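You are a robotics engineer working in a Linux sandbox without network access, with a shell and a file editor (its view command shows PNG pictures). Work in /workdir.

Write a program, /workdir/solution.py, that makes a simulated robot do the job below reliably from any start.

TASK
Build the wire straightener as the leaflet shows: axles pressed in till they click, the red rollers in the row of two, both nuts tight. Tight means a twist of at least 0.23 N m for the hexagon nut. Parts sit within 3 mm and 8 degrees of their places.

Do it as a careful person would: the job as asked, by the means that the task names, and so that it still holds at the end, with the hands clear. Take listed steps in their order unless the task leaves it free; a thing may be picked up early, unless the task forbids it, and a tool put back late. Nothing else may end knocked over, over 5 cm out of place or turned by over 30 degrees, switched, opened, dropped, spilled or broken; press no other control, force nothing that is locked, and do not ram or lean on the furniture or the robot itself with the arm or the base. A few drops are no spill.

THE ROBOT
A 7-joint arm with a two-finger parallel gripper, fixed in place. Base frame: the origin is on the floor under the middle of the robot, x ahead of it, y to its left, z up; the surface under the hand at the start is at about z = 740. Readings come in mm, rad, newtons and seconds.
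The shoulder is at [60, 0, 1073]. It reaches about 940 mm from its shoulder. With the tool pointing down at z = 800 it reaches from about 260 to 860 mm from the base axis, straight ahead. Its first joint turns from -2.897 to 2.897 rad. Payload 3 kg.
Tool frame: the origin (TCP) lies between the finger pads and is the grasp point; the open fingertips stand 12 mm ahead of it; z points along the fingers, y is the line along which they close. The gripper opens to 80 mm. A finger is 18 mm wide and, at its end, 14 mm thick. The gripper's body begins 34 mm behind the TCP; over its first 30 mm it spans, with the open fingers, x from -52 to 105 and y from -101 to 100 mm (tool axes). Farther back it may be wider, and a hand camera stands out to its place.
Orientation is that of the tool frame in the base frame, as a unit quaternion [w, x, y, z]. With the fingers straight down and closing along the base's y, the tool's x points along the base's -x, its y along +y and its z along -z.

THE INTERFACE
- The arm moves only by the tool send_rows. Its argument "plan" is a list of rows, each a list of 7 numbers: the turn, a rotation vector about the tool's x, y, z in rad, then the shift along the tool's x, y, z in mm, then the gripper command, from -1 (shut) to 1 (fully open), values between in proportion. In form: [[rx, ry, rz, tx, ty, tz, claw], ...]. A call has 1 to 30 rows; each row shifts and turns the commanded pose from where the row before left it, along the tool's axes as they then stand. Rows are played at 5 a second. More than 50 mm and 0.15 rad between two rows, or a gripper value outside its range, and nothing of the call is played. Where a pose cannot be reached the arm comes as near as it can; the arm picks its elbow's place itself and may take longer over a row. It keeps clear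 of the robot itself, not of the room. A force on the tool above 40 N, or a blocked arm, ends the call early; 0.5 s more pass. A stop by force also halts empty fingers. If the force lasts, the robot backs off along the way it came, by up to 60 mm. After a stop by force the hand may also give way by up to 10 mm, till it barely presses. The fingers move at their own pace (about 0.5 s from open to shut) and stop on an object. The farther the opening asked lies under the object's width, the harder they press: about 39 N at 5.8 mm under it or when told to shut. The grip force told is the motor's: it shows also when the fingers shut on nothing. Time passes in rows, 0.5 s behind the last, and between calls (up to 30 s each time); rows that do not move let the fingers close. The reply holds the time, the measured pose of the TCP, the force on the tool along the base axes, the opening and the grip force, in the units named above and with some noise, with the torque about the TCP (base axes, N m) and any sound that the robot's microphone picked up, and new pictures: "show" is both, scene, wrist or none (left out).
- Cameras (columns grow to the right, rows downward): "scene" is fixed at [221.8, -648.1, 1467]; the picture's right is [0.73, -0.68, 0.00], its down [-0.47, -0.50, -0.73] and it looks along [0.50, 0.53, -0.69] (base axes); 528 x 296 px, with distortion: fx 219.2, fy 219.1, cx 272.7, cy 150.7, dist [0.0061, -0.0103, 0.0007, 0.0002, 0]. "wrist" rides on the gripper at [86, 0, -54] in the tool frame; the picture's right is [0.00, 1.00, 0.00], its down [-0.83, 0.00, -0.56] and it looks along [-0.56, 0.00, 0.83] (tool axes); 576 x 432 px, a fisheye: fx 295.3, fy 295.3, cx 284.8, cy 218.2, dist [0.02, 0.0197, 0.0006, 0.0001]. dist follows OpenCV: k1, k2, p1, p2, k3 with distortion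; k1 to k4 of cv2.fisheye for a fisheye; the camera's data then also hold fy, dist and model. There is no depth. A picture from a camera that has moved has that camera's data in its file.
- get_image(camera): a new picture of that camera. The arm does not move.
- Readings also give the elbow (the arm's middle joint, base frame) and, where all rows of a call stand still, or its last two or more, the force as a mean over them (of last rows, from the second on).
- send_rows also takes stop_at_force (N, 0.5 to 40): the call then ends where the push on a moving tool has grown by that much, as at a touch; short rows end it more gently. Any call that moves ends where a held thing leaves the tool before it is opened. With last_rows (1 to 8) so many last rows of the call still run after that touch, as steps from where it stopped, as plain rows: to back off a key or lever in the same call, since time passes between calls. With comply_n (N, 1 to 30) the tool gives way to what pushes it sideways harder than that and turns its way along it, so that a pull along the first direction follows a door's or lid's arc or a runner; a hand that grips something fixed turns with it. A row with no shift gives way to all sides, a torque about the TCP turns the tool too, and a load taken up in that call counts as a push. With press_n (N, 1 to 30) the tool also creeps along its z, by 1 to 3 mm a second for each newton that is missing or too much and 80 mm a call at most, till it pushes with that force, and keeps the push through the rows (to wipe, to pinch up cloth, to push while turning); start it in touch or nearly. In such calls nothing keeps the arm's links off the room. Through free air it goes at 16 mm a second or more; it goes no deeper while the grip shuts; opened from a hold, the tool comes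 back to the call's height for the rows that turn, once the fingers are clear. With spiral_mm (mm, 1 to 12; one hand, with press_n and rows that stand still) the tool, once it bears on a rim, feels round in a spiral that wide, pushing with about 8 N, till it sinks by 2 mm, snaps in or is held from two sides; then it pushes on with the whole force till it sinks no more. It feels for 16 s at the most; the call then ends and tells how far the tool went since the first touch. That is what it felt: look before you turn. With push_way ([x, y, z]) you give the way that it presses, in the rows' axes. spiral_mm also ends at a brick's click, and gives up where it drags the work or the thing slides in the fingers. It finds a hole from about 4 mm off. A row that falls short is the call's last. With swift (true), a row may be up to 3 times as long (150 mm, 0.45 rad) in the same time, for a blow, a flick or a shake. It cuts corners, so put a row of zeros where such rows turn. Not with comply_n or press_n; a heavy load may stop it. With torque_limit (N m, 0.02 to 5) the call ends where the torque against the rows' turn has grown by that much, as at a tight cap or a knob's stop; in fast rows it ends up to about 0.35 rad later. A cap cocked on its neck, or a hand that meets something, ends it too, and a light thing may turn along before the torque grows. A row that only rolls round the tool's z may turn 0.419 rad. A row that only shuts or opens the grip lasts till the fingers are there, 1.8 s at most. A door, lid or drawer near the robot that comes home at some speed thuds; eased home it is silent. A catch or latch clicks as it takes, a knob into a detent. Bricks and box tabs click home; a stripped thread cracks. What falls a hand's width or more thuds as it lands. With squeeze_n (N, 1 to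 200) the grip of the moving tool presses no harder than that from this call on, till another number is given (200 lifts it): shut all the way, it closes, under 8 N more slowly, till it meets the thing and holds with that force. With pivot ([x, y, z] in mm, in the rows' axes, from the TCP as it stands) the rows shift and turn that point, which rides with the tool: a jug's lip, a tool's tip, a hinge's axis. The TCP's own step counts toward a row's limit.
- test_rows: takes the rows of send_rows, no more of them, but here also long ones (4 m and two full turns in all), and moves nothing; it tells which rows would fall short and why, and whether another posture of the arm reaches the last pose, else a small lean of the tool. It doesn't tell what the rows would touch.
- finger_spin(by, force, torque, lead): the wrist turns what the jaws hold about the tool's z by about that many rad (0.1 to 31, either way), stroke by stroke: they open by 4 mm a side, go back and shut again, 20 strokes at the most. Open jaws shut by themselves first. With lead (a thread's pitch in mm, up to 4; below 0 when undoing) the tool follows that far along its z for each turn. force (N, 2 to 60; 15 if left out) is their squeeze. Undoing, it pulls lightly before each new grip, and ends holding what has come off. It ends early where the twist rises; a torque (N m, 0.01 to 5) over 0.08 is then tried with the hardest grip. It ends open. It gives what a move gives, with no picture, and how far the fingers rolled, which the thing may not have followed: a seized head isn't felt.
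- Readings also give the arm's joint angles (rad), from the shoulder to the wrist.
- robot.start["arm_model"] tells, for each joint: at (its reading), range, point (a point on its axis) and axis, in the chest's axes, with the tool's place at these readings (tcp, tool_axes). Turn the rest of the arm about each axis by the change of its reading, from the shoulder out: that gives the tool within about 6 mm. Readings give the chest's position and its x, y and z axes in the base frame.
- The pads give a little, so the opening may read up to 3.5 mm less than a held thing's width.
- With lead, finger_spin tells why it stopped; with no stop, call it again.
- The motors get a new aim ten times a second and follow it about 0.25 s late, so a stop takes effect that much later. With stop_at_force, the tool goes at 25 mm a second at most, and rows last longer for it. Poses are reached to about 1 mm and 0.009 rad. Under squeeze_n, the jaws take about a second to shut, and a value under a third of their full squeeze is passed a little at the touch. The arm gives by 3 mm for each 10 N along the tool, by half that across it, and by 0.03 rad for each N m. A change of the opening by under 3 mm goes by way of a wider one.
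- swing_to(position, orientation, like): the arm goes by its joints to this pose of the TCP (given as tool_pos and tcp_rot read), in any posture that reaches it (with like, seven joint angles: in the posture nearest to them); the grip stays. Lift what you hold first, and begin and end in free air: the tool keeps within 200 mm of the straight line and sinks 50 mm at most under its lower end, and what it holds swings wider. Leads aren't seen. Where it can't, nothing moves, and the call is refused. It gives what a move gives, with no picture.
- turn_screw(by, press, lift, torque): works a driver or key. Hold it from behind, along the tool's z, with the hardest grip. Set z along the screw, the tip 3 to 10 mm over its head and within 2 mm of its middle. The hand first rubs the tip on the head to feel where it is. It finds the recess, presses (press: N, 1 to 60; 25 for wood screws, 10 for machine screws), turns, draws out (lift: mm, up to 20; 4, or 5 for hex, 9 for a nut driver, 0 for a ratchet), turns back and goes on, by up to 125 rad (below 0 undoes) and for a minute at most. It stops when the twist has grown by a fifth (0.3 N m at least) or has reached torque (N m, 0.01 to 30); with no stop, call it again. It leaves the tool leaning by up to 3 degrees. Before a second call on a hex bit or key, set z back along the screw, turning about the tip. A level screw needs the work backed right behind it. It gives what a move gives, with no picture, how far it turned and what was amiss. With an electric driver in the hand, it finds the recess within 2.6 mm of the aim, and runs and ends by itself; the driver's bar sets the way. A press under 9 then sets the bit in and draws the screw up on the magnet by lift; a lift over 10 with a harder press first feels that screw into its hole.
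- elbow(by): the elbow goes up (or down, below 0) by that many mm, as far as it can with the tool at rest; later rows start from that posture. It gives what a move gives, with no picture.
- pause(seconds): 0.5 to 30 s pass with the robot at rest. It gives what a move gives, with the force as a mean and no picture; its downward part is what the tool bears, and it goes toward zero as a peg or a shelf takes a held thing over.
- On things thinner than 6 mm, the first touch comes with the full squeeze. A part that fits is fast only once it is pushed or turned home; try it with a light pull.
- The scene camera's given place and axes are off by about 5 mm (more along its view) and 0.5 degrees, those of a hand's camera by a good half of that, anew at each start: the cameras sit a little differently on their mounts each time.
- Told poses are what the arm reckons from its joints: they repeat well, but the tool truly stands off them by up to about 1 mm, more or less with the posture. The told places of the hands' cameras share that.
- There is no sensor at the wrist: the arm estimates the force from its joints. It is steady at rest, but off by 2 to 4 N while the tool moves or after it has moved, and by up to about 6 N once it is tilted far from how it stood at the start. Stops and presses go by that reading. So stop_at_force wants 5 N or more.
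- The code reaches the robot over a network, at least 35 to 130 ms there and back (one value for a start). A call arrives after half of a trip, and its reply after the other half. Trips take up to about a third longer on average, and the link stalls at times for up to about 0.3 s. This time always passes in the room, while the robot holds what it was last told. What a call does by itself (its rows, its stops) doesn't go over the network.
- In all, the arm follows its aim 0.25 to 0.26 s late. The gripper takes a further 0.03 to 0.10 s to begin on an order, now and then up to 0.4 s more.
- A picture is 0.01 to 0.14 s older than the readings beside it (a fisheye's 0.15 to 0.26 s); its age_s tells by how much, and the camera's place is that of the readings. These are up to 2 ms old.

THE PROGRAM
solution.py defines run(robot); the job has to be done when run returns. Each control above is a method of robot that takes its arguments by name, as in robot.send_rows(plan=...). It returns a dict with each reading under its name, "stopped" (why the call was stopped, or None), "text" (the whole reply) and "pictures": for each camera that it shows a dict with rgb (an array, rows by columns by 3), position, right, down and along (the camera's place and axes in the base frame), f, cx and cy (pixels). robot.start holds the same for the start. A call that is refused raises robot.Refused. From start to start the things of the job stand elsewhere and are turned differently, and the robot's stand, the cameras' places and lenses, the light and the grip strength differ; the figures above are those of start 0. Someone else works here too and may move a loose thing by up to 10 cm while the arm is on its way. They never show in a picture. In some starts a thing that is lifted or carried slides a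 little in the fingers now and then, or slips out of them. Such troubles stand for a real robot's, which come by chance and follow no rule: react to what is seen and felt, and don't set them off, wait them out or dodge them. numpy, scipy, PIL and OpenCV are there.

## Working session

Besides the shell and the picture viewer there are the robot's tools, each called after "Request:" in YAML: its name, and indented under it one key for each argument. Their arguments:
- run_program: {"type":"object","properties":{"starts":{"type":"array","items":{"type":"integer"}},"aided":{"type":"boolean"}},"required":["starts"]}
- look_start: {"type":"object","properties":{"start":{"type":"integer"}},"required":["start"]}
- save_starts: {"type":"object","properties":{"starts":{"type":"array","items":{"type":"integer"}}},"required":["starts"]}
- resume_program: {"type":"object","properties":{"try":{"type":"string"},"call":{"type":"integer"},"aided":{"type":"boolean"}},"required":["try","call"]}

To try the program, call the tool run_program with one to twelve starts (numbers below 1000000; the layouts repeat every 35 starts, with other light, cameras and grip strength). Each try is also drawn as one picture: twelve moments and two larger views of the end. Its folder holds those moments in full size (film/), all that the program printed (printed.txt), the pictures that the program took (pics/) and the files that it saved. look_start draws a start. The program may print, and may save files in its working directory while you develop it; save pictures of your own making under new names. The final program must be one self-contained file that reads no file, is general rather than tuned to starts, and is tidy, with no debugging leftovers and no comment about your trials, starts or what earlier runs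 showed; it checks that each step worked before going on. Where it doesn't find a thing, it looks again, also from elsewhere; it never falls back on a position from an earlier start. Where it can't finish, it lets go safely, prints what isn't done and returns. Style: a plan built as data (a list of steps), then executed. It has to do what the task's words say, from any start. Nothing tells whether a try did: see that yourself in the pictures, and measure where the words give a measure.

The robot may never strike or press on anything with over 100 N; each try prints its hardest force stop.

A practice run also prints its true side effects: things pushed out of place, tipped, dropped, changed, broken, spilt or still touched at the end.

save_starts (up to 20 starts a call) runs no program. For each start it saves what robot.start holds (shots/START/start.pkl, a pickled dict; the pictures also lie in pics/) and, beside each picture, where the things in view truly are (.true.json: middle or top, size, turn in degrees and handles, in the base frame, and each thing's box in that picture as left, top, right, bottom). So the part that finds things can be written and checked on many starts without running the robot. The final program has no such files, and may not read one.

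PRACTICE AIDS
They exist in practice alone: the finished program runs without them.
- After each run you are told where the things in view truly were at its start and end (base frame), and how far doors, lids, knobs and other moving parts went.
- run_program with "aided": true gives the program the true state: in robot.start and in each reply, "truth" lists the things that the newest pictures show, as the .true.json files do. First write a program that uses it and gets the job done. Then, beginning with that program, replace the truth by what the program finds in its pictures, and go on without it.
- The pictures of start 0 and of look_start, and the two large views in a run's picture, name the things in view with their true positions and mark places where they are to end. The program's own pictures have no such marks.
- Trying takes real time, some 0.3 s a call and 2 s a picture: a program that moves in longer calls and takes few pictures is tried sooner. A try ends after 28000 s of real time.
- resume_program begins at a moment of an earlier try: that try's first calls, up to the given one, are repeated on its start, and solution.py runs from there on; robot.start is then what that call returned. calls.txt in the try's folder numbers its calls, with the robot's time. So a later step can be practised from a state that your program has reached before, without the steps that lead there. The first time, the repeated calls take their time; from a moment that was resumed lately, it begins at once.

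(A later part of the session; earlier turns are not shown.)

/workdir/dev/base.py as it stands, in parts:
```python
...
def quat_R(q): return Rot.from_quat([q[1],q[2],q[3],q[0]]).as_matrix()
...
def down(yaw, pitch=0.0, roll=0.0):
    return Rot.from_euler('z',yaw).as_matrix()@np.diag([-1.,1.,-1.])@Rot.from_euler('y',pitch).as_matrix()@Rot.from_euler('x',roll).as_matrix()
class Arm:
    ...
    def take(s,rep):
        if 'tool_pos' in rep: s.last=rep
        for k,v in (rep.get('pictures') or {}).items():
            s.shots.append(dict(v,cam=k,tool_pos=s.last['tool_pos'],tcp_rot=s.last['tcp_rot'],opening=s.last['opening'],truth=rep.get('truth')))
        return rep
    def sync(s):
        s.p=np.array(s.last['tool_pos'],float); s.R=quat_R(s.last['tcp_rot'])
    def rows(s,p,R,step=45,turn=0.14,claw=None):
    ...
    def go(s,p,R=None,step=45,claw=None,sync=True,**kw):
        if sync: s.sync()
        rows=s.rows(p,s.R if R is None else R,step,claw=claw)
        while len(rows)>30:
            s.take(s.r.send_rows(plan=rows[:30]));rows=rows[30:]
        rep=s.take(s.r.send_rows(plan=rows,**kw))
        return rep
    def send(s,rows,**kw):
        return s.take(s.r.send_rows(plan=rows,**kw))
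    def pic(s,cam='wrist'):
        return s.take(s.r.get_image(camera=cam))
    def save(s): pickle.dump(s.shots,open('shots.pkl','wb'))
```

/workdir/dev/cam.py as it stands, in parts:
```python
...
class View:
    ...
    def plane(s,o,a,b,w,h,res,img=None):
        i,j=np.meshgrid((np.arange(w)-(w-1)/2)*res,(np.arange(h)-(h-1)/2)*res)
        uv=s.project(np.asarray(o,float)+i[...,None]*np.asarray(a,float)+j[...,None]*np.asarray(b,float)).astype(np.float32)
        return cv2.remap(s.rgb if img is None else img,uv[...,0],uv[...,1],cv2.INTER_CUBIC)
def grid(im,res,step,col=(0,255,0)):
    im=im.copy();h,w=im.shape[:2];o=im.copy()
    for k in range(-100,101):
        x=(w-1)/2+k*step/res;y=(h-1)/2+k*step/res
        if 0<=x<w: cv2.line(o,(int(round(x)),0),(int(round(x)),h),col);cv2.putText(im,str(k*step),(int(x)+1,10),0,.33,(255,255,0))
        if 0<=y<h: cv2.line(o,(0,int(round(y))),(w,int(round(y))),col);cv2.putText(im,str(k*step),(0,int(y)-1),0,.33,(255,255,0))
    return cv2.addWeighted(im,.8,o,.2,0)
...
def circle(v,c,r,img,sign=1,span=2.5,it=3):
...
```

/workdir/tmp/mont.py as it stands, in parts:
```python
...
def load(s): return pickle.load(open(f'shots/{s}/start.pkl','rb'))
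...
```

```bash
cd /workdir; cat runs/007_start0/printed.txt | cut -c1-420
```

```text
down | time_s: 5.0 ; tool_pos: [594.2, 288.6, 834.0] ; wrist_force: [0.9, -0.2, 1.8] ; moment: [-0.04, 0.05, -0.05] ; opening: 35.9 ; finger_force: 0.1 | stopped None
shut | time_s: 6.0 ; tool_pos: [594.5, 288.8, 834.0] ; wrist_force: [0.7, -0.6, 0.9] ; mean force: [0.7, -0.64, 1.12] ; moment: [-0.1, 0.1, -0.06] ; opening: 11.5 ; finger_force: 38.9 | stopped None
lift | time_s: 7.8 ; tool_pos: [594.3, 288.7, 979.7] ; wrist_force: [0.8, -0.5, -0.4] ; moment: [0.05, 0.18, -0.05] ; opening: 11.5 ; finger_force: 39.1 | stopped None
above | time_s: 14.1 ; tool_pos: [548.1, -10.0, 853.1] ; wrist_force: [1.4, 0.2, 0.5] ; mean force: [1.42, 0.34, 0.5] ; moment: [0.0, 0.37, -0.04] ; opening: 11.5 ; finger_force: 39.0 | stopped None
touch | time_s: 16.0 ; tool_pos: [548.2, -10.0, 835.4] ; wrist_force: [0.6, 0.4, 2.4] ; moment: [0.04, 0.06, 0.1] ; opening: 11.5 ; finger_force: 38.8 ; heard: snap ; stopped in row 7: the force on the tool changed by as much as was asked; the commanded pose now lies on the row's line, as far along as the tool got | stopped stopped in row 7: the force on the tool changed by as much as was asked; the commanded pose no
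still | time_s: 17.0 ; tool_pos: [548.1, -10.0, 835.4] ; wrist_force: [2.9, 2.7, 1.0] ; mean force: [2.61, 2.3, 1.31] ; moment: [-0.13, 0.12, 0.13] ; opening: 11.5 ; finger_force: 39.1 | stopped None
press 10 | time_s: 18.6 ; tool_pos: [548.2, -10.0, 835.4] ; wrist_force: [0.0, 2.8, 8.1] ; mean force: [0.01, 2.56, 7.76] ; moment: [-0.06, 0.12, 0.1] ; opening: 11.5 ; finger_force: 38.4 | stopped None
press 15 | time_s: 20.2 ; tool_pos: [548.3, -10.0, 835.4] ; wrist_force: [-2.5, 1.9, 15.1] ; mean force: [-1.77, 2.2, 14.14] ; moment: [0.05, 0.17, 0.08] ; opening: 11.5 ; finger_force: 39.2 | stopped None
press 20 | time_s: 21.7 ; tool_pos: [548.4, -10.0, 835.3] ; wrist_force: [-5.0, 3.1, 20.5] ; mean force: [-3.75, 2.3, 18.82] ; moment: [-0.08, 0.11, 0.07] ; opening: 11.5 ; finger_force: 39.2 | stopped None
press 25 | time_s: 23.3 ; tool_pos: [548.4, -10.0, 835.3] ; wrist_force: [-4.8, 2.6, 22.6] ; mean force: [-5.59, 2.87, 23.16] ; moment: [0.01, 0.12, 0.08] ; opening: 11.5 ; finger_force: 39.0 | stopped None
press 30 | time_s: 24.9 ; tool_pos: [548.4, -10.0, 835.3] ; wrist_force: [-6.9, 3.2, 27.0] ; mean force: [-7.1, 2.51, 28.36] ; moment: [-0.01, 0.18, 0.17] ; opening: 11.5 ; finger_force: 38.8 | stopped None
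open | time_s: 26.7 ; tool_pos: [548.3, -10.0, 835.2] ; wrist_force: [1.3, 1.0, 2.0] ; mean force: [1.35, 0.83, 1.98] ; moment: [0.02, 0.24, 0.04] ; opening: 32.5 ; finger_force: 0.1 | stopped None
down | time_s: 34.0 ; tool_pos: [379.1, 298.1, 807.4] ; wrist_force: [0.7, 0.1, 0.8] ; moment: [-0.17, 0.0, 0.0] ; opening: 44.5 ; finger_force: 0.0 | stopped None
shut | time_s: 35.5 ; tool_pos: [379.2, 297.9, 807.4] ; wrist_force: [0.5, 0.1, 0.7] ; mean force: [0.42, 0.24, 0.72] ; moment: [-0.11, -0.04, -0.04] ; opening: 21.0 ; finger_force: 38.8 | stopped None
lift | time_s: 37.6 ; tool_pos: [379.4, 296.1, 980.9] ; wrist_force: [1.5, 0.4, -2.0] ; moment: [-0.14, 0.11, -0.24] ; opening: 21.0 ; finger_force: 38.9 | stopped None
above | time_s: 42.6 ; tool_pos: [547.8, -10.0, 917.6] ; wrist_force: [1.0, 0.4, 0.6] ; mean force: [1.07, 0.24, 0.67] ; moment: [-0.12, 0.29, -0.11] ; opening: 21.0 ; finger_force: 38.7 | stopped None
touch | time_s: 47.4 ; tool_pos: [548.2, -10.2, 825.3] ; wrist_force: [1.8, 0.4, 1.8] ; moment: [0.05, 0.26, 0.09] ; opening: 21.0 ; finger_force: 39.3 ; stopped in row 20: the force on the tool changed by as much as was asked; the commanded pose now lies on the row's line, as far along as the tool got | stopped stopped in row 20: the force on the tool changed by as much as was asked; the commanded pose now lies on t
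still | time_s: 48.3 ; tool_pos: [548.2, -10.2, 825.3] ; wrist_force: [1.3, 0.4, 2.0] ; mean force: [1.26, 0.5, 2.29] ; moment: [0.04, 0.29, 0.12] ; opening: 21.0 ; finger_force: 38.6 | stopped None
open | time_s: 49.1 ; tool_pos: [548.2, -10.2, 825.3] ; wrist_force: [1.0, 0.0, 1.7] ; mean force: [1.11, -0.04, 1.92] ; moment: [0.02, 0.27, 0.1] ; opening: 40.0 ; finger_force: 0.1 | stopped None
down | time_s: 57.0 ; tool_pos: [316.7, 370.3, 810.8] ; wrist_force: [0.9, 0.1, 1.3] ; moment: [0.01, 0.19, -0.1] ; opening: 48.0 ; finger_force: 0.1 | stopped None
shut | time_s: 57.9 ; tool_pos: [317.3, 369.9, 810.8] ; wrist_force: [1.2, -0.5, 1.7] ; mean force: [1.28, -0.42, 1.64] ; moment: [0.13, 0.28, -0.12] ; opening: 23.4 ; finger_force: 38.8 | stopped None
lift | time_s: 59.9 ; tool_pos: [317.6, 369.7, 950.8] ; wrist_force: [2.2, 1.3, 0.2] ; moment: [-0.06, 0.42, -0.11] ; opening: 0.0 ; finger_force: 30.4 ; stopped in row 7: the held thing left the tool; the commanded pose is now the measured one | stopped stopped in row 7: the held thing left the tool; the commanded pose is now the measured one
above | time_s: 64.6 ; tool_pos: [519.8, 118.1, 935.7] ; wrist_force: [1.2, 0.9, 0.5] ; mean force: [1.03, 0.79, 0.7] ; moment: [-0.13, 0.17, -0.21] ; opening: 0.0 ; finger_force: 30.0 | stopped None
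touch | time_s: 68.0 ; tool_pos: [519.3, 117.6, 872.3] ; wrist_force: [-0.6, -0.1, 0.8] ; moment: [0.0, -0.08, 0.04] ; opening: 0.0 ; finger_force: 0.0 ; stops so far: 1, the hardest at 40 N ; stopped in row 15: the force on the tool passed its limit at 40 N (the readings are from after the stop); the commanded pose is now the measured one | stopped stopped in row 15: the force on the tool passed its limit at 40 N (t
still | time_s: 69.0 ; tool_pos: [519.3, 117.6, 872.3] ; wrist_force: [-1.1, -0.4, 0.6] ; mean force: [-0.99, -0.37, 0.65] ; moment: [0.08, -0.11, 0.11] ; opening: 0.0 ; finger_force: 0.2 ; stops so far: 1, the hardest at 40 N | stopped None
open | time_s: 70.0 ; tool_pos: [519.3, 117.6, 872.3] ; wrist_force: [-0.5, -0.8, 0.2] ; mean force: [-0.62, -0.83, 0.42] ; moment: [0.15, -0.03, 0.11] ; opening: 40.0 ; finger_force: 0.1 ; stops so far: 1, the hardest at 40 N | stopped None
down | time_s: 78.7 ; tool_pos: [476.2, -245.5, 805.5] ; wrist_force: [1.4, 0.0, 1.5] ; moment: [-0.09, 0.28, 0.0] ; opening: 76.0 ; finger_force: 0.0 ; stops so far: 1, the hardest at 40 N | stopped None
shut | time_s: 80.2 ; tool_pos: [475.7, -245.3, 805.6] ; wrist_force: [1.9, 1.2, 0.8] ; mean force: [1.4, 0.81, 1.5] ; moment: [-0.17, 0.25, 0.0] ; opening: 51.1 ; finger_force: 38.7 ; stops so far: 1, the hardest at 40 N | stopped None
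lift | time_s: 82.2 ; tool_pos: [474.3, -245.0, 980.4] ; wrist_force: [1.5, 0.2, -2.0] ; moment: [-0.28, 0.26, -0.25] ; opening: 51.1 ; finger_force: 39.2 ; stops so far: 1, the hardest at 40 N | stopped None
above | time_s: 88.3 ; tool_pos: [547.8, -10.5, 918.1] ; wrist_force: [0.3, 0.3, -2.2] ; mean force: [0.25, 0.51, -2.47] ; moment: [0.06, 0.31, 0.01] ; opening: 51.1 ; finger_force: 38.3 ; stops so far: 1, the hardest at 40 N | stopped None
touch | time_s: 93.0 ; tool_pos: [548.5, -10.1, 826.7] ; wrist_force: [-2.1, -0.5, 5.1] ; moment: [0.02, 0.2, 0.03] ; opening: 51.1 ; finger_force: 38.7 ; stops so far: 1, the hardest at 40 N ; stopped in row 20: the force on the tool changed by as much as was asked; the commanded pose now lies on the row's line, as far along as the tool got | stopped stopped in row 20: the force on the tool changed by as much as was
still | time_s: 94.0 ; tool_pos: [548.5, -10.1, 826.7] ; wrist_force: [1.4, -0.6, -1.5] ; mean force: [1.19, -0.44, -1.42] ; moment: [0.13, 0.14, 0.03] ; opening: 51.1 ; finger_force: 39.0 ; stops so far: 1, the hardest at 40 N | stopped None
open | time_s: 95.0 ; tool_pos: [547.9, -9.6, 826.9] ; wrist_force: [1.9, -0.6, 1.3] ; mean force: [1.38, -0.65, 0.72] ; moment: [0.19, 0.15, -0.07] ; opening: 68.2 ; finger_force: 0.1 ; stops so far: 1, the hardest at 40 N | stopped None
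```

```bash
cd /workdir; cat > tmp/m.py <<'E'
import sys,pickle,cv2,numpy as np
run=sys.argv[1];cols=int(sys.argv[2]);sc=float(sys.argv[3]);idx=[int(i) for i in sys.argv[4:]]
import glob
d=glob.glob(f'runs/{run}*')[0]
S=pickle.load(open(d+'/shots.pkl','rb'));print(len(S))
ims=[]
for i in idx or range(len(S)):
    im=S[i]['rgb'][:,:,::-1]
    if S[i]['model']=='fisheye': im=im[::-1,::-1]
    else: im=cv2.copyMakeBorder(im,68,68,24,24,0)
    im=cv2.resize(im,None,fx=sc,fy=sc,interpolation=cv2.INTER_CUBIC if sc>1 else cv2.INTER_AREA);cv2.putText(im,str(i),(5,20),0,.7,(0,255,255),2);ims.append(im)
while len(ims)%cols: ims.append(ims[0]*0)
cv2.imwrite('tmp/a.png',np.vstack([np.hstack(ims[i:i+cols]) for i in range(0,len(ims),cols)]))
E
python3 tmp/m.py 007 3 1 1 2 4 7 8 10 13 17 20
```

```text
22
```

View /workdir/tmp/a.png

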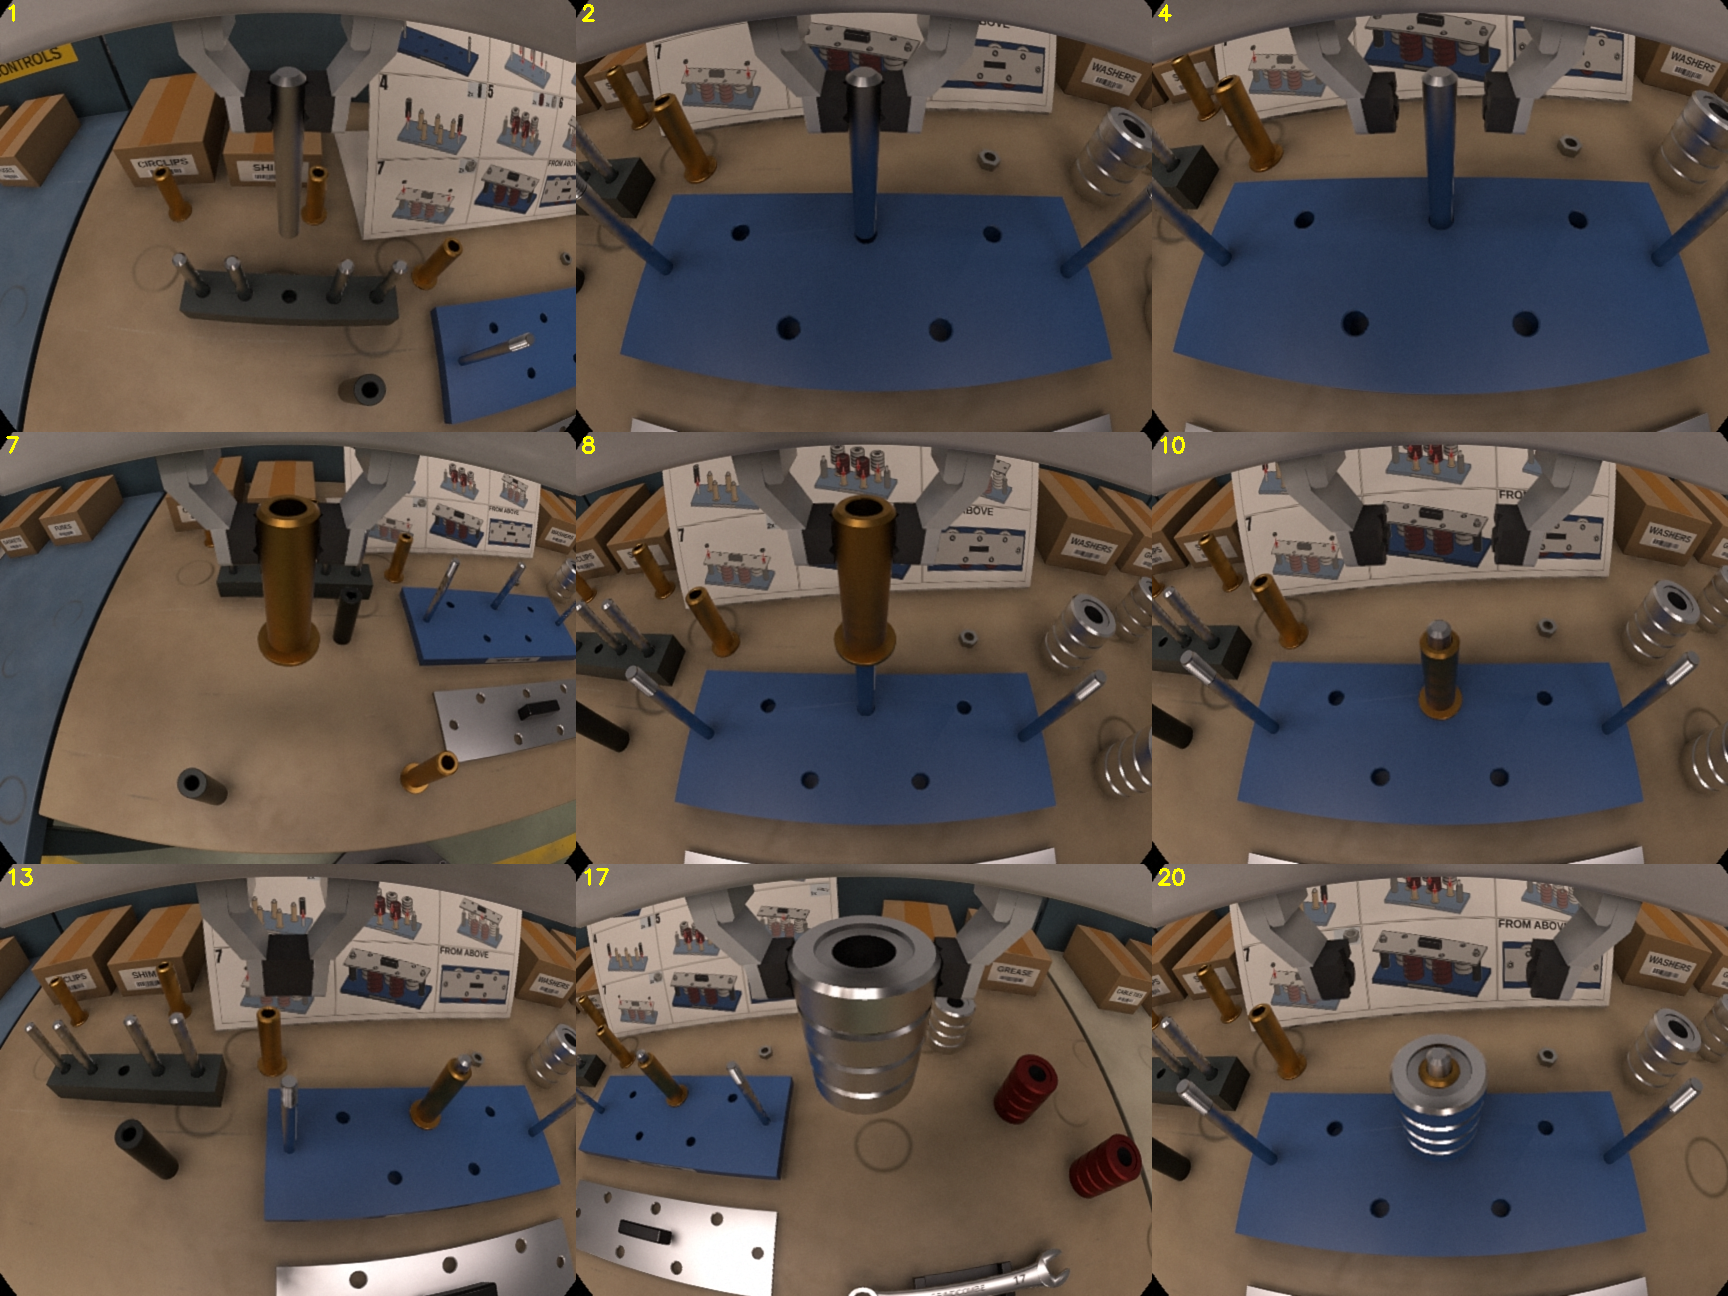

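```bash
cd /workdir; df -h . | tail -1; python3 - <<'E'
import sys;sys.path.insert(0,'dev')
from cam import *
S=pickle.load(open('runs/006_start0/shots.pkl','rb'))
fix=np.load('tmp/fix0.npy')
V=[View(s,fix) for s in S]
ims=[]
for i,c in [(7,[622,-110,748]),(2,[622,-110,748]),(12,[284,-86,748]),(28,[284,-86,748])]:
    v=V[i];print(circle(v,c,5,v.rgb.astype(np.float32).mean(2),1,2.5))
    ims.append(grid(v.plane(c,[0,-1,0],[-1,0,0],300,300,.1),.1,5))
cv2.imwrite('tmp/a.png',np.hstack(ims)[:,:,::-1])
E
```

```text
/dev/vda        252G  1.5G   80G   2% /
(array([ 620.2846673 , -108.49119065,  748.        ]), np.float64(5.4523644787358005), np.float64(0.7476355212642025))
(array([ 620.44304706, -107.84145426,  748.        ]), np.float64(4.824194939782619), np.float64(0.6217048046352766))
(array([283.72858403, -86.98396633, 748.        ]), np.float64(5.119407921709818), np.float64(0.02166514842734582))
(array([284.34021877, -86.59231181, 748.        ]), np.float64(5.105268139651404), np.float64(0.09663522961159426))
```

View /workdir/tmp/a.png

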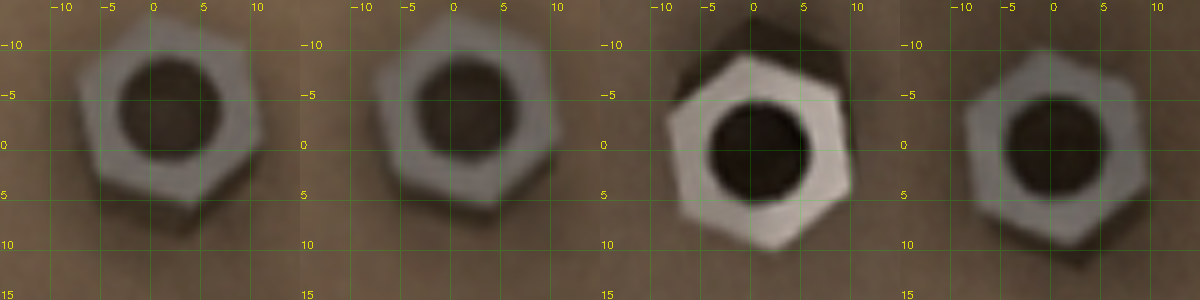

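```bash
cd /workdir; cat > dev/e4.py <<'E'
def brief(tag,r):
    t=[l for l in r['text'].split('\n') if not l.startswith(('joint a','elbow','chest','stops so'))]
    print(tag,'|',' ; '.join(t).replace('the commanded pose now lies on the row\'s line, as far along as the tool got',''))
def run(robot):
    a=Arm(robot)
    def still(n=1,**kw): return a.send([[0,0,0,0,0,0,a.claw]]*n,**kw)
    def settle(p,R):
        a.go(p,R)
        if np.linalg.norm(np.array(a.last['tool_pos'])-p)>.3: a.go(p,R)
    def pick(p,R,w):
        a.go([p[0],p[1],930],R,claw=(w+24)/40-1)
        settle(np.array(p)+[0,0,30],R)
        brief('down',a.go(p,R,step=15,stop_at_force=10))
        a.claw=-1; brief('shut',still(1,show='wrist'))
        brief('lift',a.go([p[0],p[1],950],R,step=25,show='wrist'))
    R=down(0)
    a.go([500,274,1000],R)
    for src,dst in (([317.2,370,807],[519.6,117.8]),([504,232,807],[518.5,-138.2])):
        pick(src,R,24)
        a.go([*dst,950],R)
        settle([*dst,936],R)
        brief('above',still(2,show='wrist'))
        brief('touch',a.go([*dst,827],R,step=5,stop_at_force=8))
        a.claw=0; brief('open',still(1))
        a.go([*dst,950],R,show='wrist')
    R=down(np.radians(90.44))
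    pick([380.8,-15.1,761],R,16)
    R=down(np.radians(89.76))
    a.go([519,-10.2,950],R)
    settle([519,-10.2,886],R)
    brief('above',still(2,show='wrist'))
    brief('touch',a.go([519,-10.2,850],R,step=5,stop_at_force=8))
    a.claw=0; brief('open',still(1))
    a.go([519,-10.2,950],R,show='wrist')
    R=down(np.radians(13+60))
    R=down(np.radians(13))
    pick([626.1,-111.7,753.5],R,17)
    R=down(0)
    dst=[518.5,-138.2]
    a.go([*dst,950],R)
    settle([*dst,882],R)
    brief('above',still(2,show='wrist'))
    brief('touch',a.go([*dst,866],R,step=3,stop_at_force=6))
    brief('still',still(2,show='wrist'))
    for i in range(5):
        r=a.take(robot.finger_spin(by=31,lead=1.5,torque=0.35,force=15)); brief('spin',r); a.pic()
        print(set(r)-set(robot.start))
    a.claw=0.2
    a.go([*dst,950],R,show='wrist')
    for yaw in (0,0.5,1,1.5,2,2.5,3.1,-.5,-1,-1.5,-2,-2.5):
        a.sync(); rows=a.rows([284,-87,900],down(yaw),1e4,10)+a.rows([284,-87,753],down(yaw),1e4,10)
        r=robot.test_rows(plan=rows); print(yaw,{k:v for k,v in r.items() if k!='truth'})
    a.save()
E
cat dev/base.py dev/e4.py > solution.py
```

```text
(no output)
```

Request:
run_program:
  starts: [0]
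  aided: true

```text
start 0: the program ran to its end; ended at 88 s after 75 calls; force stops 1, the hardest at 40 N; side effects: none; picture: runs/008_start0/film.png
truly, at the start (base frame, mm): straightener bed middle [519.0, -10.0, 800.0], turned -90.0 degrees; bronze liner middle [708.0, 260.0, 778.0], turned -117.0 degrees; silver grooved roller middle [608.0, -219.0, 776.0], turned 15.0 degrees; bronze liner middle [712.0, 430.0, 778.0], turned -47.0 degrees; silver grooved roller middle [475.0, -245.0, 776.0], turned 80.0 degrees; bronze liner middle [327.0, 169.0, 778.0], turned -40.0 degrees; silver grooved roller middle [650.0, -353.0, 776.0], turned 28.0 degrees; bronze liner middle [379.0, 297.0, 778.0], turned 179.0 degrees; red grooved roller middle [444.0, -507.0, 776.0], turned 56.0 degrees; bronze liner middle [621.0, 136.0, 778.0], turned 179.0 degrees; red grooved roller middle [546.0, -426.0, 776.0], turned 113.0 degrees; black spacer tube middle [317.0, 370.0, 778.0], turned 111.0 degrees; black spacer tube middle [504.0, 232.0, 778.0], turned -83.0 degrees; top plate middle [381.0, -15.0, 754.0], turned -90.0 degrees; roller axle middle [597.0, 373.0, 794.0], turned -92.0 degrees; roller axle middle [596.0, 331.0, 794.0], turned -92.0 degrees
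truly, at the end (base frame, mm): straightener bed middle [519.0, -10.0, 800.0], turned -90.0 degrees; bronze liner middle [708.0, 260.0, 778.0], turned -117.0 degrees; silver grooved roller middle [608.0, -219.0, 776.0], turned 15.0 degrees; bronze liner middle [712.0, 430.0, 778.0], turned -47.0 degrees; silver grooved roller middle [475.0, -245.0, 776.0], turned 80.0 degrees; bronze liner middle [327.0, 169.0, 778.0], turned -40.0 degrees; silver grooved roller middle [650.0, -353.0, 776.0], turned 28.0 degrees; bronze liner middle [379.0, 297.0, 778.0], turned 179.0 degrees; red grooved roller middle [444.0, -507.0, 776.0], turned 56.0 degrees; bronze liner middle [621.0, 136.0, 778.0], turned 179.0 degrees; red grooved roller middle [546.0, -426.0, 776.0], turned 113.0 degrees; black spacer tube middle [519.0, 118.0, 796.0], turned 111.0 degrees; black spacer tube middle [518.0, -138.0, 796.0], turned -82.0 degrees; top plate middle [519.0, -9.0, 849.0], turned -90.0 degrees; roller axle middle [597.0, 373.0, 794.0], turned -92.0 degrees; roller axle middle [596.0, 331.0, 794.0], turned -92.0 degrees
ulder); short by 15.0 mm and 0.14 rad; another posture of the arm reaches the last pose)', 'would fall short': 'row 1, 2 (row 1: joint 2, 4, 7 at its end (1 is at the shoulder); short by 15.0 mm and 0.14 rad; another posture of the arm reaches the last pose)', 'pictures': {}}
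3.1 {'stopped': None, 'text': "would fall short: row 1, 2 (row 1: the arm would meet the robot's body; short by 32.0 mm and 0.401 rad; another posture of the arm reaches the last pose)", 'would fall short': "row 1, 2 (row 1: the arm would meet the robot's body; short by 32.0 mm and 0.401 rad; another posture of the arm reaches the last pose)", 'pictures': {}}
-0.5 {'stopped': None, 'text': "would fall short: row 1, 2 (row 1: the arm would meet the robot's body; short by 32.0 mm and 0.07 rad; another posture of the arm reaches the last pose)", 'would fall short': "row 1, 2 (row 1: the arm would meet the robot's body; short by 32.0 mm and 0.07 rad; another posture of the arm reaches the last pose)", 'pictures': {}}
-1 {'stopped': None, 'text': "would fall short: row 1, 2 (row 1: the arm would meet the robot's body; short by 32.0 mm and 0.122 rad; another posture of the arm reaches the last pose)", 'would fall short': "row 1, 2 (row 1: the arm would meet the robot's body; short by 32.0 mm and 0.122 rad; another posture of the arm reaches the last pose)", 'pictures': {}}
-1.5 {'stopped': None, 'text': 'would fall short: row 1, 2 (row 1: joint 2, 4 at its end (1 is at the shoulder); short by 15.0 mm and 0.087 rad; another posture of the arm reaches the last pose)', 'would fall short': 'row 1, 2 (row 1: joint 2, 4 at its end (1 is at the shoulder); short by 15.0 mm and 0.087 rad; another posture of the arm reaches the last pose)', 'pictures': {}}
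-2 {'stopped': None, 'text': 'would fall short: row 1, 2 (row 1: joint 2, 4 at its end (1 is at the shoulder); short by 14.0 mm and 0.087 rad; another posture of the arm reaches the last pose)', 'would fall short': 'row 1, 2 (row 1: joint 2, 4 at its end (1 is at the shoulder); short by 14.0 mm and 0.087 rad; another posture of the arm reaches the last pose)', 'pictures': {}}
-2.5 {'stopped': None, 'text': 'would fall short: row 1, 2 (row 1: joint 2, 4 at its end (1 is at the shoulder); short by 14.0 mm and 0.14 rad; another posture of the arm reaches the last pose)', 'would fall short': 'row 1, 2 (row 1: joint 2, 4 at its end (1 is at the shoulder); short by 14.0 mm and 0.14 rad; another posture of the arm reaches the last pose)', 'pictures': {}}
```

```bash
cd /workdir; cat runs/008_start0/printed.txt | cut -c1-700
```

```text
down | time_s: 7.9 ; tool_pos: [317.4, 370.0, 807.5] ; tcp_rot: [-0.001, -0.003, 1.0, -0.003] ; wrist_force: [0.5, -0.4, 1.7] ; moment: [0.02, 0.15, 0.08] ; opening: 48.0 ; finger_force: 0.1 ; joints allow a turn about the tool's z of: [1.92, -5.411]
shut | time_s: 8.9 ; tool_pos: [317.4, 369.9, 807.2] ; tcp_rot: [-0.001, -0.003, 1.0, -0.002] ; wrist_force: [0.8, 0.0, 2.0] ; mean force: [0.89, 0.08, 1.96] ; moment: [0.02, 0.2, 0.12] ; opening: 23.4 ; finger_force: 38.9 ; joints allow a turn about the tool's z of: [1.92, -5.411]
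lift | time_s: 10.7 ; tool_pos: [317.0, 369.4, 949.9] ; tcp_rot: [0.0, 0.0, 1.0, -0.002] ; wrist_force: [0.2, -0.4, 0.4] ; moment: [-0.08, 0.2, -0.06] ; opening: 23.4 ; finger_force: 39.1 ; joints allow a turn about the tool's z of: [1.047, -4.538]
above | time_s: 15.5 ; tool_pos: [520.4, 118.6, 936.3] ; tcp_rot: [0.002, -0.002, 1.0, -0.002] ; wrist_force: [0.3, -0.3, 0.5] ; mean force: [0.38, -0.23, 0.81] ; moment: [-0.01, 0.05, -0.05] ; opening: 23.4 ; finger_force: 39.0 ; joints allow a turn about the tool's z of: [1.745, -3.84]
touch | time_s: 20.5 ; tool_pos: [519.4, 118.3, 826.1] ; tcp_rot: [-0.001, 0.002, 1.0, 0.0] ; wrist_force: [1.1, 1.0, -0.8] ; moment: [-0.09, 0.28, 0.04] ; opening: 23.4 ; finger_force: 39.0 ; joints allow a turn about the tool's z of: [2.618, -4.712]
open | time_s: 21.4 ; tool_pos: [519.3, 118.3, 826.1] ; tcp_rot: [-0.001, 0.002, 1.0, 0.0] ; wrist_force: [1.2, 1.2, -0.1] ; mean force: [1.34, 0.96, -0.19] ; moment: [-0.12, 0.29, 0.03] ; opening: 40.4 ; finger_force: 0.0 ; joints allow a turn about the tool's z of: [2.618, -4.712]
down | time_s: 29.1 ; tool_pos: [503.6, 232.6, 806.6] ; tcp_rot: [-0.001, -0.002, 1.0, 0.0] ; wrist_force: [1.6, 0.5, 0.4] ; moment: [0.01, 0.3, -0.03] ; opening: 48.4 ; finger_force: 0.1 ; joints allow a turn about the tool's z of: [2.269, -4.887]
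shut | time_s: 30.6 ; tool_pos: [503.5, 232.6, 806.6] ; tcp_rot: [-0.001, -0.002, 1.0, 0.0] ; wrist_force: [0.9, 0.3, 0.4] ; mean force: [1.38, 0.33, 0.56] ; moment: [0.0, 0.19, -0.05] ; opening: 23.5 ; finger_force: 39.4 ; joints allow a turn about the tool's z of: [2.269, -4.887]
lift | time_s: 32.3 ; tool_pos: [503.6, 231.6, 948.9] ; tcp_rot: [0.0, -0.002, 1.0, 0.0] ; wrist_force: [0.5, 0.0, 0.4] ; moment: [-0.14, 0.04, -0.08] ; opening: 23.5 ; finger_force: 39.0 ; joints allow a turn about the tool's z of: [1.571, -4.014]
above | time_s: 38.7 ; tool_pos: [518.7, -139.1, 935.0] ; tcp_rot: [0.001, -0.003, 1.0, 0.0] ; wrist_force: [2.6, 0.4, -0.3] ; mean force: [2.36, 0.41, -0.2] ; moment: [-0.1, 0.33, -0.01] ; opening: 23.5 ; finger_force: 38.7 ; joints allow a turn about the tool's z of: [2.269, -3.316]
touch | time_s: 40.1 ; tool_pos: [518.6, -138.5, 925.4] ; tcp_rot: [0.001, -0.003, 1.0, 0.0] ; wrist_force: [-0.7, -0.1, -0.7] ; moment: [0.1, -0.01, -0.03] ; opening: 23.5 ; finger_force: 39.4 ; joints allow a turn about the tool's z of: [2.269, -3.316] ; stopped in row 4: the force on the tool changed by as much as was asked; 
open | time_s: 41.1 ; tool_pos: [518.8, -138.6, 925.2] ; tcp_rot: [0.001, -0.003, 1.0, 0.0] ; wrist_force: [-0.4, -0.4, 0.7] ; mean force: [-0.9, -0.32, 0.56] ; moment: [0.07, 0.07, -0.06] ; opening: 40.6 ; finger_force: 0.1 ; joints allow a turn about the tool's z of: [2.269, -3.316] ; heard: thud
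down | time_s: 49.0 ; tool_pos: [381.1, -15.7, 760.5] ; tcp_rot: [0.002, 0.708, -0.706, -0.002] ; wrist_force: [0.9, -0.1, 0.6] ; moment: [-0.05, 0.23, 0.03] ; opening: 40.6 ; finger_force: 0.0 ; joints allow a turn about the tool's z of: [4.712, -2.967]
shut | time_s: 50.0 ; tool_pos: [380.8, -15.6, 760.6] ; tcp_rot: [0.002, 0.709, -0.705, -0.001] ; wrist_force: [1.2, -1.0, 0.1] ; mean force: [0.32, -0.55, 0.95] ; moment: [-0.07, 0.26, -0.03] ; opening: 15.8 ; finger_force: 39.0 ; joints allow a turn about the tool's z of: [4.712, -2.967]
lift | time_s: 52.2 ; tool_pos: [379.8, -15.9, 950.2] ; tcp_rot: [0.0, 0.711, -0.703, -0.001] ; wrist_force: [1.2, -0.9, -3.5] ; moment: [0.18, 0.28, -0.15] ; opening: 15.8 ; finger_force: 39.1 ; joints allow a turn about the tool's z of: [4.538, -2.793]
above | time_s: 56.3 ; tool_pos: [518.9, -9.6, 886.4] ; tcp_rot: [0.003, -0.705, 0.71, -0.001] ; wrist_force: [2.2, 0.0, -3.1] ; mean force: [1.92, -0.43, -3.04] ; moment: [-0.11, 0.16, 0.0] ; opening: 15.8 ; finger_force: 39.2 ; joints allow a turn about the tool's z of: [4.363, -1.92]
touch | time_s: 58.6 ; tool_pos: [518.8, -10.3, 855.7] ; tcp_rot: [0.0, -0.705, 0.709, 0.0] ; wrist_force: [1.0, 0.5, -1.9] ; moment: [-0.03, 0.29, 0.04] ; opening: 15.8 ; finger_force: 39.4 ; joints allow a turn about the tool's z of: [4.363, -1.92] ; stopped in row 8: the force on the tool changed by as much as was asked; 
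open | time_s: 59.5 ; tool_pos: [518.8, -10.3, 855.7] ; tcp_rot: [0.0, 0.708, -0.706, 0.0] ; wrist_force: [0.3, 0.2, 1.8] ; mean force: [0.47, 0.16, 1.0] ; moment: [-0.03, 0.13, 0.01] ; opening: 39.8 ; finger_force: 0.0 ; joints allow a turn about the tool's z of: [4.363, -1.92]
down | time_s: 66.7 ; tool_pos: [627.1, -111.2, 788.5] ; tcp_rot: [-0.018, -0.11, 0.994, -0.004] ; wrist_force: [0.9, -0.4, 0.9] ; moment: [0.07, 0.02, -0.04] ; opening: 40.6 ; finger_force: 0.0 ; joints allow a turn about the tool's z of: [3.142, -3.84] ; stopped in row 1: the force on the tool changed by as much as was asked; 
shut | time_s: 67.6 ; tool_pos: [626.9, -111.4, 788.7] ; tcp_rot: [-0.016, -0.11, 0.994, -0.001] ; wrist_force: [0.9, -0.6, 2.3] ; mean force: [0.78, -0.4, 1.89] ; moment: [0.08, 0.16, -0.13] ; opening: 0.0 ; finger_force: 25.0 ; joints allow a turn about the tool's z of: [3.142, -3.84]
lift | time_s: 69.6 ; tool_pos: [624.8, -110.9, 949.2] ; tcp_rot: [0.003, -0.112, 0.994, -0.002] ; wrist_force: [1.7, 0.0, 0.2] ; moment: [0.09, 0.37, 0.0] ; opening: 0.0 ; finger_force: 25.8 ; joints allow a turn about the tool's z of: [3.142, -3.142]
above | time_s: 73.5 ; tool_pos: [518.5, -137.5, 882.0] ; tcp_rot: [-0.001, 0.001, 1.0, 0.0] ; wrist_force: [0.3, 0.2, 2.0] ; mean force: [0.44, 0.15, 2.01] ; moment: [-0.03, 0.12, -0.11] ; opening: 0.0 ; finger_force: 25.9 ; joints allow a turn about the tool's z of: [3.142, -3.316]
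touch | time_s: 75.2 ; tool_pos: [518.4, -137.8, 872.4] ; tcp_rot: [-0.002, 0.001, 1.0, 0.001] ; wrist_force: [0.0, -0.1, 1.5] ; moment: [0.01, 0.11, -0.07] ; opening: 0.0 ; finger_force: 25.2 ; joints allow a turn about the tool's z of: [3.142, -3.316] ; stopped in row 6: the force on the tool changed by as much as was asked; 
still | time_s: 76.1 ; tool_pos: [518.6, -137.8, 872.4] ; tcp_rot: [-0.001, 0.001, 1.0, 0.001] ; wrist_force: [1.0, 0.0, 0.2] ; mean force: [0.79, 0.05, 0.46] ; moment: [-0.01, 0.22, -0.1] ; opening: 0.0 ; finger_force: 25.4 ; joints allow a turn about the tool's z of: [3.142, -3.316]
spin | time_s: 78.2 ; tool_pos: [518.6, -137.8, 872.4] ; tcp_rot: [-0.001, 0.001, 1.0, 0.001] ; wrist_force: [1.6, 0.4, 0.5] ; mean force: [1.25, 0.23, 0.23] ; moment: [-0.06, 0.26, -0.08] ; opening: 0.0 ; finger_force: 26.0 ; fingers rolled: 0.0 ; strokes: 0 ; stopped: the jaws are shut, and hold nothing
{'mean force', 'fingers rolled', 'stops so far', 'strokes'}
spin | time_s: 80.3 ; tool_pos: [518.6, -137.8, 872.4] ; tcp_rot: [-0.001, 0.001, 1.0, 0.001] ; wrist_force: [1.5, 0.4, 0.3] ; mean force: [1.5, 0.33, 0.39] ; moment: [-0.04, 0.26, -0.08] ; opening: 0.0 ; finger_force: 25.7 ; fingers rolled: 0.0 ; strokes: 0 ; stopped: the jaws are shut, and hold nothing
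{'mean force', 'fingers rolled', 'stops so far', 'strokes'}
spin | time_s: 82.5 ; tool_pos: [518.6, -137.8, 872.4] ; tcp_rot: [-0.001, 0.001, 1.0, 0.0] ; wrist_force: [1.4, 0.6, 0.6] ; mean force: [1.52, 0.5, 0.33] ; moment: [-0.08, 0.24, -0.08] ; opening: 0.0 ; finger_force: 25.4 ; fingers rolled: 0.0 ; strokes: 0 ; stopped: the jaws are shut, and hold nothing
{'mean force', 'fingers rolled', 'stops so far', 'strokes'}
spin | time_s: 84.6 ; tool_pos: [518.6, -137.8, 872.4] ; tcp_rot: [-0.001, 0.001, 1.0, 0.001] ; wrist_force: [1.1, 0.4, 0.3] ; mean force: [1.38, 0.44, 0.28] ; moment: [-0.05, 0.23, -0.07] ; opening: 0.0 ; finger_force: 25.1 ; fingers rolled: 0.0 ; strokes: 0 ; stopped: the jaws are shut, and hold nothing
{'mean force', 'fingers rolled', 'stops so far', 'strokes'}
spin | time_s: 86.7 ; tool_pos: [518.6, -137.8, 872.4] ; tcp_rot: [-0.001, 0.001, 1.0, 0.001] ; wrist_force: [1.2, 0.5, -0.1] ; mean force: [1.25, 0.52, 0.18] ; moment: [-0.05, 0.24, -0.06] ; opening: 0.0 ; finger_force: 25.4 ; fingers rolled: 0.0 ; strokes: 0 ; stopped: the jaws are shut, and hold nothing
{'mean force', 'fingers rolled', 'stops so far', 'strokes'}
0 {'stopped': None, 'text': "would fall short: row 1, 2 (row 1: the arm would meet the robot's body; short by 32.0 mm and 0.0 rad; another posture of the arm reaches the last pose)", 'would fall short': "row 1, 2 (row 1: the arm would meet the robot's body; short by 32.0 mm and 0.0 rad; another posture of the arm reaches the last pose)", 'pictures': {}}
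0.5 {'stopped': None, 'text': "would fall short: row 1, 2 (row 1: the arm would meet the robot's body; short by 32.0 mm and 0.07 rad; another posture of the arm reaches the last pose)", 'would fall short': "row 1, 2 (row 1: the arm would meet the robot's body; short by 32.0 mm and 0.07 rad; another posture of the arm reaches the last pose)", 'pictures': {}}
1 {'stopped': None, 'text': "would fall short: row 1, 2 (row 1: the arm would meet the robot's body; short by 32.0 mm and 0.14 rad; another posture of the arm reaches the last pose)", 'would fall short': "row 1, 2 (row 1: the arm would meet the robot's body; short by 32.0 mm and 0.14 rad; another posture of the arm reaches the last pose)", 'pictures': {}}
1.5 {'stopped': None, 'text': "would fall short: row 1, 2 (row 1: the arm would meet the robot's body; short by 32.0 mm and 0.192 rad; another posture of the arm reaches the last pose)", 'would fall short': "row 1, 2 (row 1: the arm would meet the robot's body; short by 32.0 mm and 0.192 rad; another posture of the arm reaches the last pose)", 'pictures': {}}
2 {'stopped': None, 'text': 'would fall short: row 1, 2 (row 1: joint 2, 4 at its end (1 is at the shoulder); short by 14.0 mm and 0.087 rad; another posture of the arm reaches the last pose)', 'would fall short': 'row 1, 2 (row 1: joint 2, 4 at its end (1 is at the shoulder); short by 14.0 mm and 0.087 rad; another posture of the arm reaches the last pose)', 'pictures': {}}
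2.5 {'stopped': None, 'text': 'would fall short: row 1, 2 (row 1: joint 2, 4, 7 at its end (1 is at the shoulder); short by 15.0 mm and 0.14 rad; another posture of the arm reaches the last pose)', 'would fall short': 'row 1, 2 (row 1: joint 2, 4, 7 at its end (1 is at the shoulder); short by 15.0 mm and 0.14 rad; another posture of the arm reaches the last pose)', 'pictures': {}}
3.1 {'stopped': None, 'text': "would fall short: row 1, 2 (row 1: the arm would meet the robot's body; short by 32.0 mm and 0.401 rad; another posture of the arm reaches the last pose)", 'would fall short': "row 1, 2 (row 1: the arm would meet the robot's body; short by 32.0 mm and 0.401 rad; another posture of the arm reaches the last pose)", 'pictures': {}}
-0.5 {'stopped': None, 'text': "would fall short: row 1, 2 (row 1: the arm would meet the robot's body; short by 32.0 mm and 0.07 rad; another posture of the arm reaches the last pose)", 'would fall short': "row 1, 2 (row 1: the arm would meet the robot's body; short by 32.0 mm and 0.07 rad; another posture of the arm reaches the last pose)", 'pictures': {}}
-1 {'stopped': None, 'text': "would fall short: row 1, 2 (row 1: the arm would meet the robot's body; short by 32.0 mm and 0.122 rad; another posture of the arm reaches the last pose)", 'would fall short': "row 1, 2 (row 1: the arm would meet the robot's body; short by 32.0 mm and 0.122 rad; another posture of the arm reaches the last pose)", 'pictures': {}}
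-1.5 {'stopped': None, 'text': 'would fall short: row 1, 2 (row 1: joint 2, 4 at its end (1 is at the shoulder); short by 15.0 mm and 0.087 rad; another posture of the arm reaches the last pose)', 'would fall short': 'row 1, 2 (row 1: joint 2, 4 at its end (1 is at the shoulder); short by 15.0 mm and 0.087 rad; another posture of the arm reaches the last pose)', 'pictures': {}}
-2 {'stopped': None, 'text': 'would fall short: row 1, 2 (row 1: joint 2, 4 at its end (1 is at the shoulder); short by 14.0 mm and 0.087 rad; another posture of the arm reaches the last pose)', 'would fall short': 'row 1, 2 (row 1: joint 2, 4 at its end (1 is at the shoulder); short by 14.0 mm and 0.087 rad; another posture of the arm reaches the last pose)', 'pictures': {}}
-2.5 {'stopped': None, 'text': 'would fall short: row 1, 2 (row 1: joint 2, 4 at its end (1 is at the shoulder); short by 14.0 mm and 0.14 rad; another posture of the arm reaches the last pose)', 'would fall short': 'row 1, 2 (row 1: joint 2, 4 at its end (1 is at the shoulder); short by 14.0 mm and 0.14 rad; another posture of the arm reaches the last pose)', 'pictures': {}}
```

```bash
cd /workdir; python3 -c "
import pickle;d=pickle.load(open('shots/3/start.pkl','rb'))['pictures']['scene'];print({k:v for k,v in d.items() if k!='rgb'})"; cat > dev/e5.py <<'E'
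def run(robot):
    a=Arm(robot)
    c=robot.start['pictures']['scene']; pos=np.array(c['position']); al=np.array(c['along']); 
    az=np.arctan2(al[1],al[0]); el=np.arcsin(-al[2])
    h=np.array([np.cos(az),np.sin(az),0]); up=np.array([0,0,1.])
    a.go([450,0,1100],down(0))
    for el,tilt in ((0.35,0.35),):
        d=h*np.cos(el)-up*np.sin(el); ax=np.cross(up,h)
        T=Rot.from_rotvec(ax*tilt).as_matrix()
        for yaw in (0,-np.pi/2,-np.pi,np.pi/2):
            R=T@down(az+yaw); p=pos+d*340+R[:,2]*70
            a.go(p,down(az+yaw+0.01*np.sign(-yaw)) if 0 else R); r=a.go(p,R,show='scene'); print(p,r['tool_pos'],r['text'][-200:])
            if yaw==-np.pi: a.go(p,T@down(az-1.5));a.go(p,T@down(az))
    a.save()
E
cat dev/base.py dev/e5.py > solution.py
```

```text
{'position': array([ 222. , -498.3, 1307.1]), 'right': array([ 0.6365, -0.7712,  0.    ]), 'down': array([-0.5219, -0.4307, -0.7363]), 'along': array([ 0.5679,  0.4687, -0.6766]), 'f': 209.6, 'cx': 272.7, 'cy': 150.7, 'fy': 209.5, 'dist': array([ 0.0061, -0.0103,  0.0007,  0.0002,  0.    ]), 'model': 'radial', 'age_s': 0.056}
```

Request:
run_program:
  starts: [3]
  aided: true

```text
start 3: the program ran to its end; ended at 24 s after 11 calls; force stops 0; side effects: none; picture: runs/009_start3/film.png
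truly, at the start (base frame, mm): straightener bed middle [515.0, -10.0, 800.0], turned -90.0 degrees; bronze liner middle [605.0, -71.0, 778.0], turned -178.0 degrees; silver grooved roller middle [595.0, -232.0, 776.0], turned -55.0 degrees; bronze liner middle [494.0, 187.0, 778.0], turned -147.0 degrees; silver grooved roller middle [511.0, -203.0, 776.0], turned 101.0 degrees; bronze liner middle [432.0, 187.0, 778.0], turned -176.0 degrees; silver grooved roller middle [564.0, -398.0, 776.0], turned -121.0 degrees; bronze liner middle [482.0, 410.0, 778.0], turned -147.0 degrees; red grooved roller middle [558.0, -482.0, 776.0], turned 24.0 degrees; bronze liner middle [686.0, 362.0, 778.0], turned 86.0 degrees; red grooved roller middle [477.0, -292.0, 776.0], turned -70.0 degrees; black spacer tube middle [331.0, 310.0, 778.0], turned -114.0 degrees; black spacer tube middle [415.0, 252.0, 778.0], turned -173.0 degrees; top plate middle [357.0, -1.0, 754.0], turned -88.0 degrees; roller axle middle [593.0, 367.0, 794.0], turned -93.0 degrees; roller axle middle [591.0, 325.0, 794.0], turned -93.0 degrees
truly, at the end (base frame, mm): straightener bed middle [515.0, -10.0, 800.0], turned -90.0 degrees; bronze liner middle [605.0, -71.0, 778.0], turned -178.0 degrees; silver grooved roller middle [595.0, -232.0, 776.0], turned -55.0 degrees; bronze liner middle [494.0, 187.0, 778.0], turned -147.0 degrees; silver grooved roller middle [511.0, -203.0, 776.0], turned 101.0 degrees; bronze liner middle [432.0, 187.0, 778.0], turned -176.0 degrees; silver grooved roller middle [564.0, -398.0, 776.0], turned -121.0 degrees; bronze liner middle [482.0, 410.0, 778.0], turned -147.0 degrees; red grooved roller middle [558.0, -482.0, 776.0], turned 24.0 degrees; bronze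 liner middle [686.0, 362.0, 778.0], turned 86.0 degrees; red grooved roller middle [477.0, -292.0, 776.0], turned -70.0 degrees; black spacer tube middle [331.0, 310.0, 778.0], turned -114.0 degrees; black spacer tube middle [415.0, 252.0, 778.0], turned -173.0 degrees; top plate middle [357.0, -1.0, 754.0], turned -88.0 degrees; roller axle middle [593.0, 367.0, 794.0], turned -93.0 degrees; roller axle middle [591.0, 325.0, 794.0], turned -93.0 degrees
[ 449.81528632 -310.2791782  1124.75865557] [450.1, -309.6, 1124.6] 72, -1.042]
elbow: [79.1, -56.0, 1394.0]
joints allow a turn about the tool's z of: [3.142, -2.967]
chest position: [-0.1, -0.1, 1072.9]
chest axes: [[1.0, 0.0, 0.0], [0.0, 1.0, 0.0], [0.0, 0.0, 1.0]]
[ 449.81528632 -310.2791782  1124.75865557] [449.4, -310.0, 1124.5] 354, 0.503]
elbow: [82.0, -47.0, 1395.0]
joints allow a turn about the tool's z of: [1.571, -4.538]
chest position: [-0.1, -0.1, 1072.9]
chest axes: [[1.0, 0.0, 0.0], [0.0, 1.0, 0.0], [0.0, 0.0, 1.0]]
[ 449.81528632 -310.2791782  1124.75865557] [449.4, -310.8, 1125.6] 1.356, 2.051]
elbow: [86.8, -42.2, 1396.2]
joints allow a turn about the tool's z of: [0.0, -6.109]
chest position: [-0.1, -0.1, 1072.9]
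chest axes: [[1.0, 0.0, 0.0], [0.0, 1.0, 0.0], [0.0, 0.0, 1.0]]
[ 449.81528632 -310.2791782  1124.75865557] [449.9, -310.0, 1124.2] 93, -2.576]
elbow: [71.8, -69.0, 1391.9]
joints allow a turn about the tool's z of: [4.712, -1.396]
chest position: [-0.1, -0.1, 1072.9]
chest axes: [[1.0, 0.0, 0.0], [0.0, 1.0, 0.0], [0.0, 0.0, 1.0]]
```

```bash
cd /workdir; cat > tmp/t.py <<'E'
import sys;sys.path.insert(0,'dev')
from cam import *
from base import quat_R
S=pickle.load(open('runs/009_start3/shots.pkl','rb'))
ims=[]
for i,s in enumerate(S):
    v=View(s);R=quat_R(s['tcp_rot']);p=np.array(s['tool_pos']);c=R.T@(v.pos-p);print(c)
    ax=R[:,0] if abs(c[1])>abs(c[0]) else R[:,1]
    ims.append(grid(v.plane(p-R[:,2]*100,ax,R[:,2],800,700,.4),.4,20))
cv2.imwrite('tmp/a.png',np.vstack([np.hstack(ims[:2]),np.hstack(ims[2:])])[:,:,::-1])
E
python3 tmp/t.py
```

```text
[340.69198864  -1.04789435 -69.79556429]
[ 2.25417519e-01 -3.40003717e+02 -7.00559181e+01]
[-339.10761413   -2.27556591  -69.35494099]
[  1.29397539 340.59654014 -69.57034191]
```

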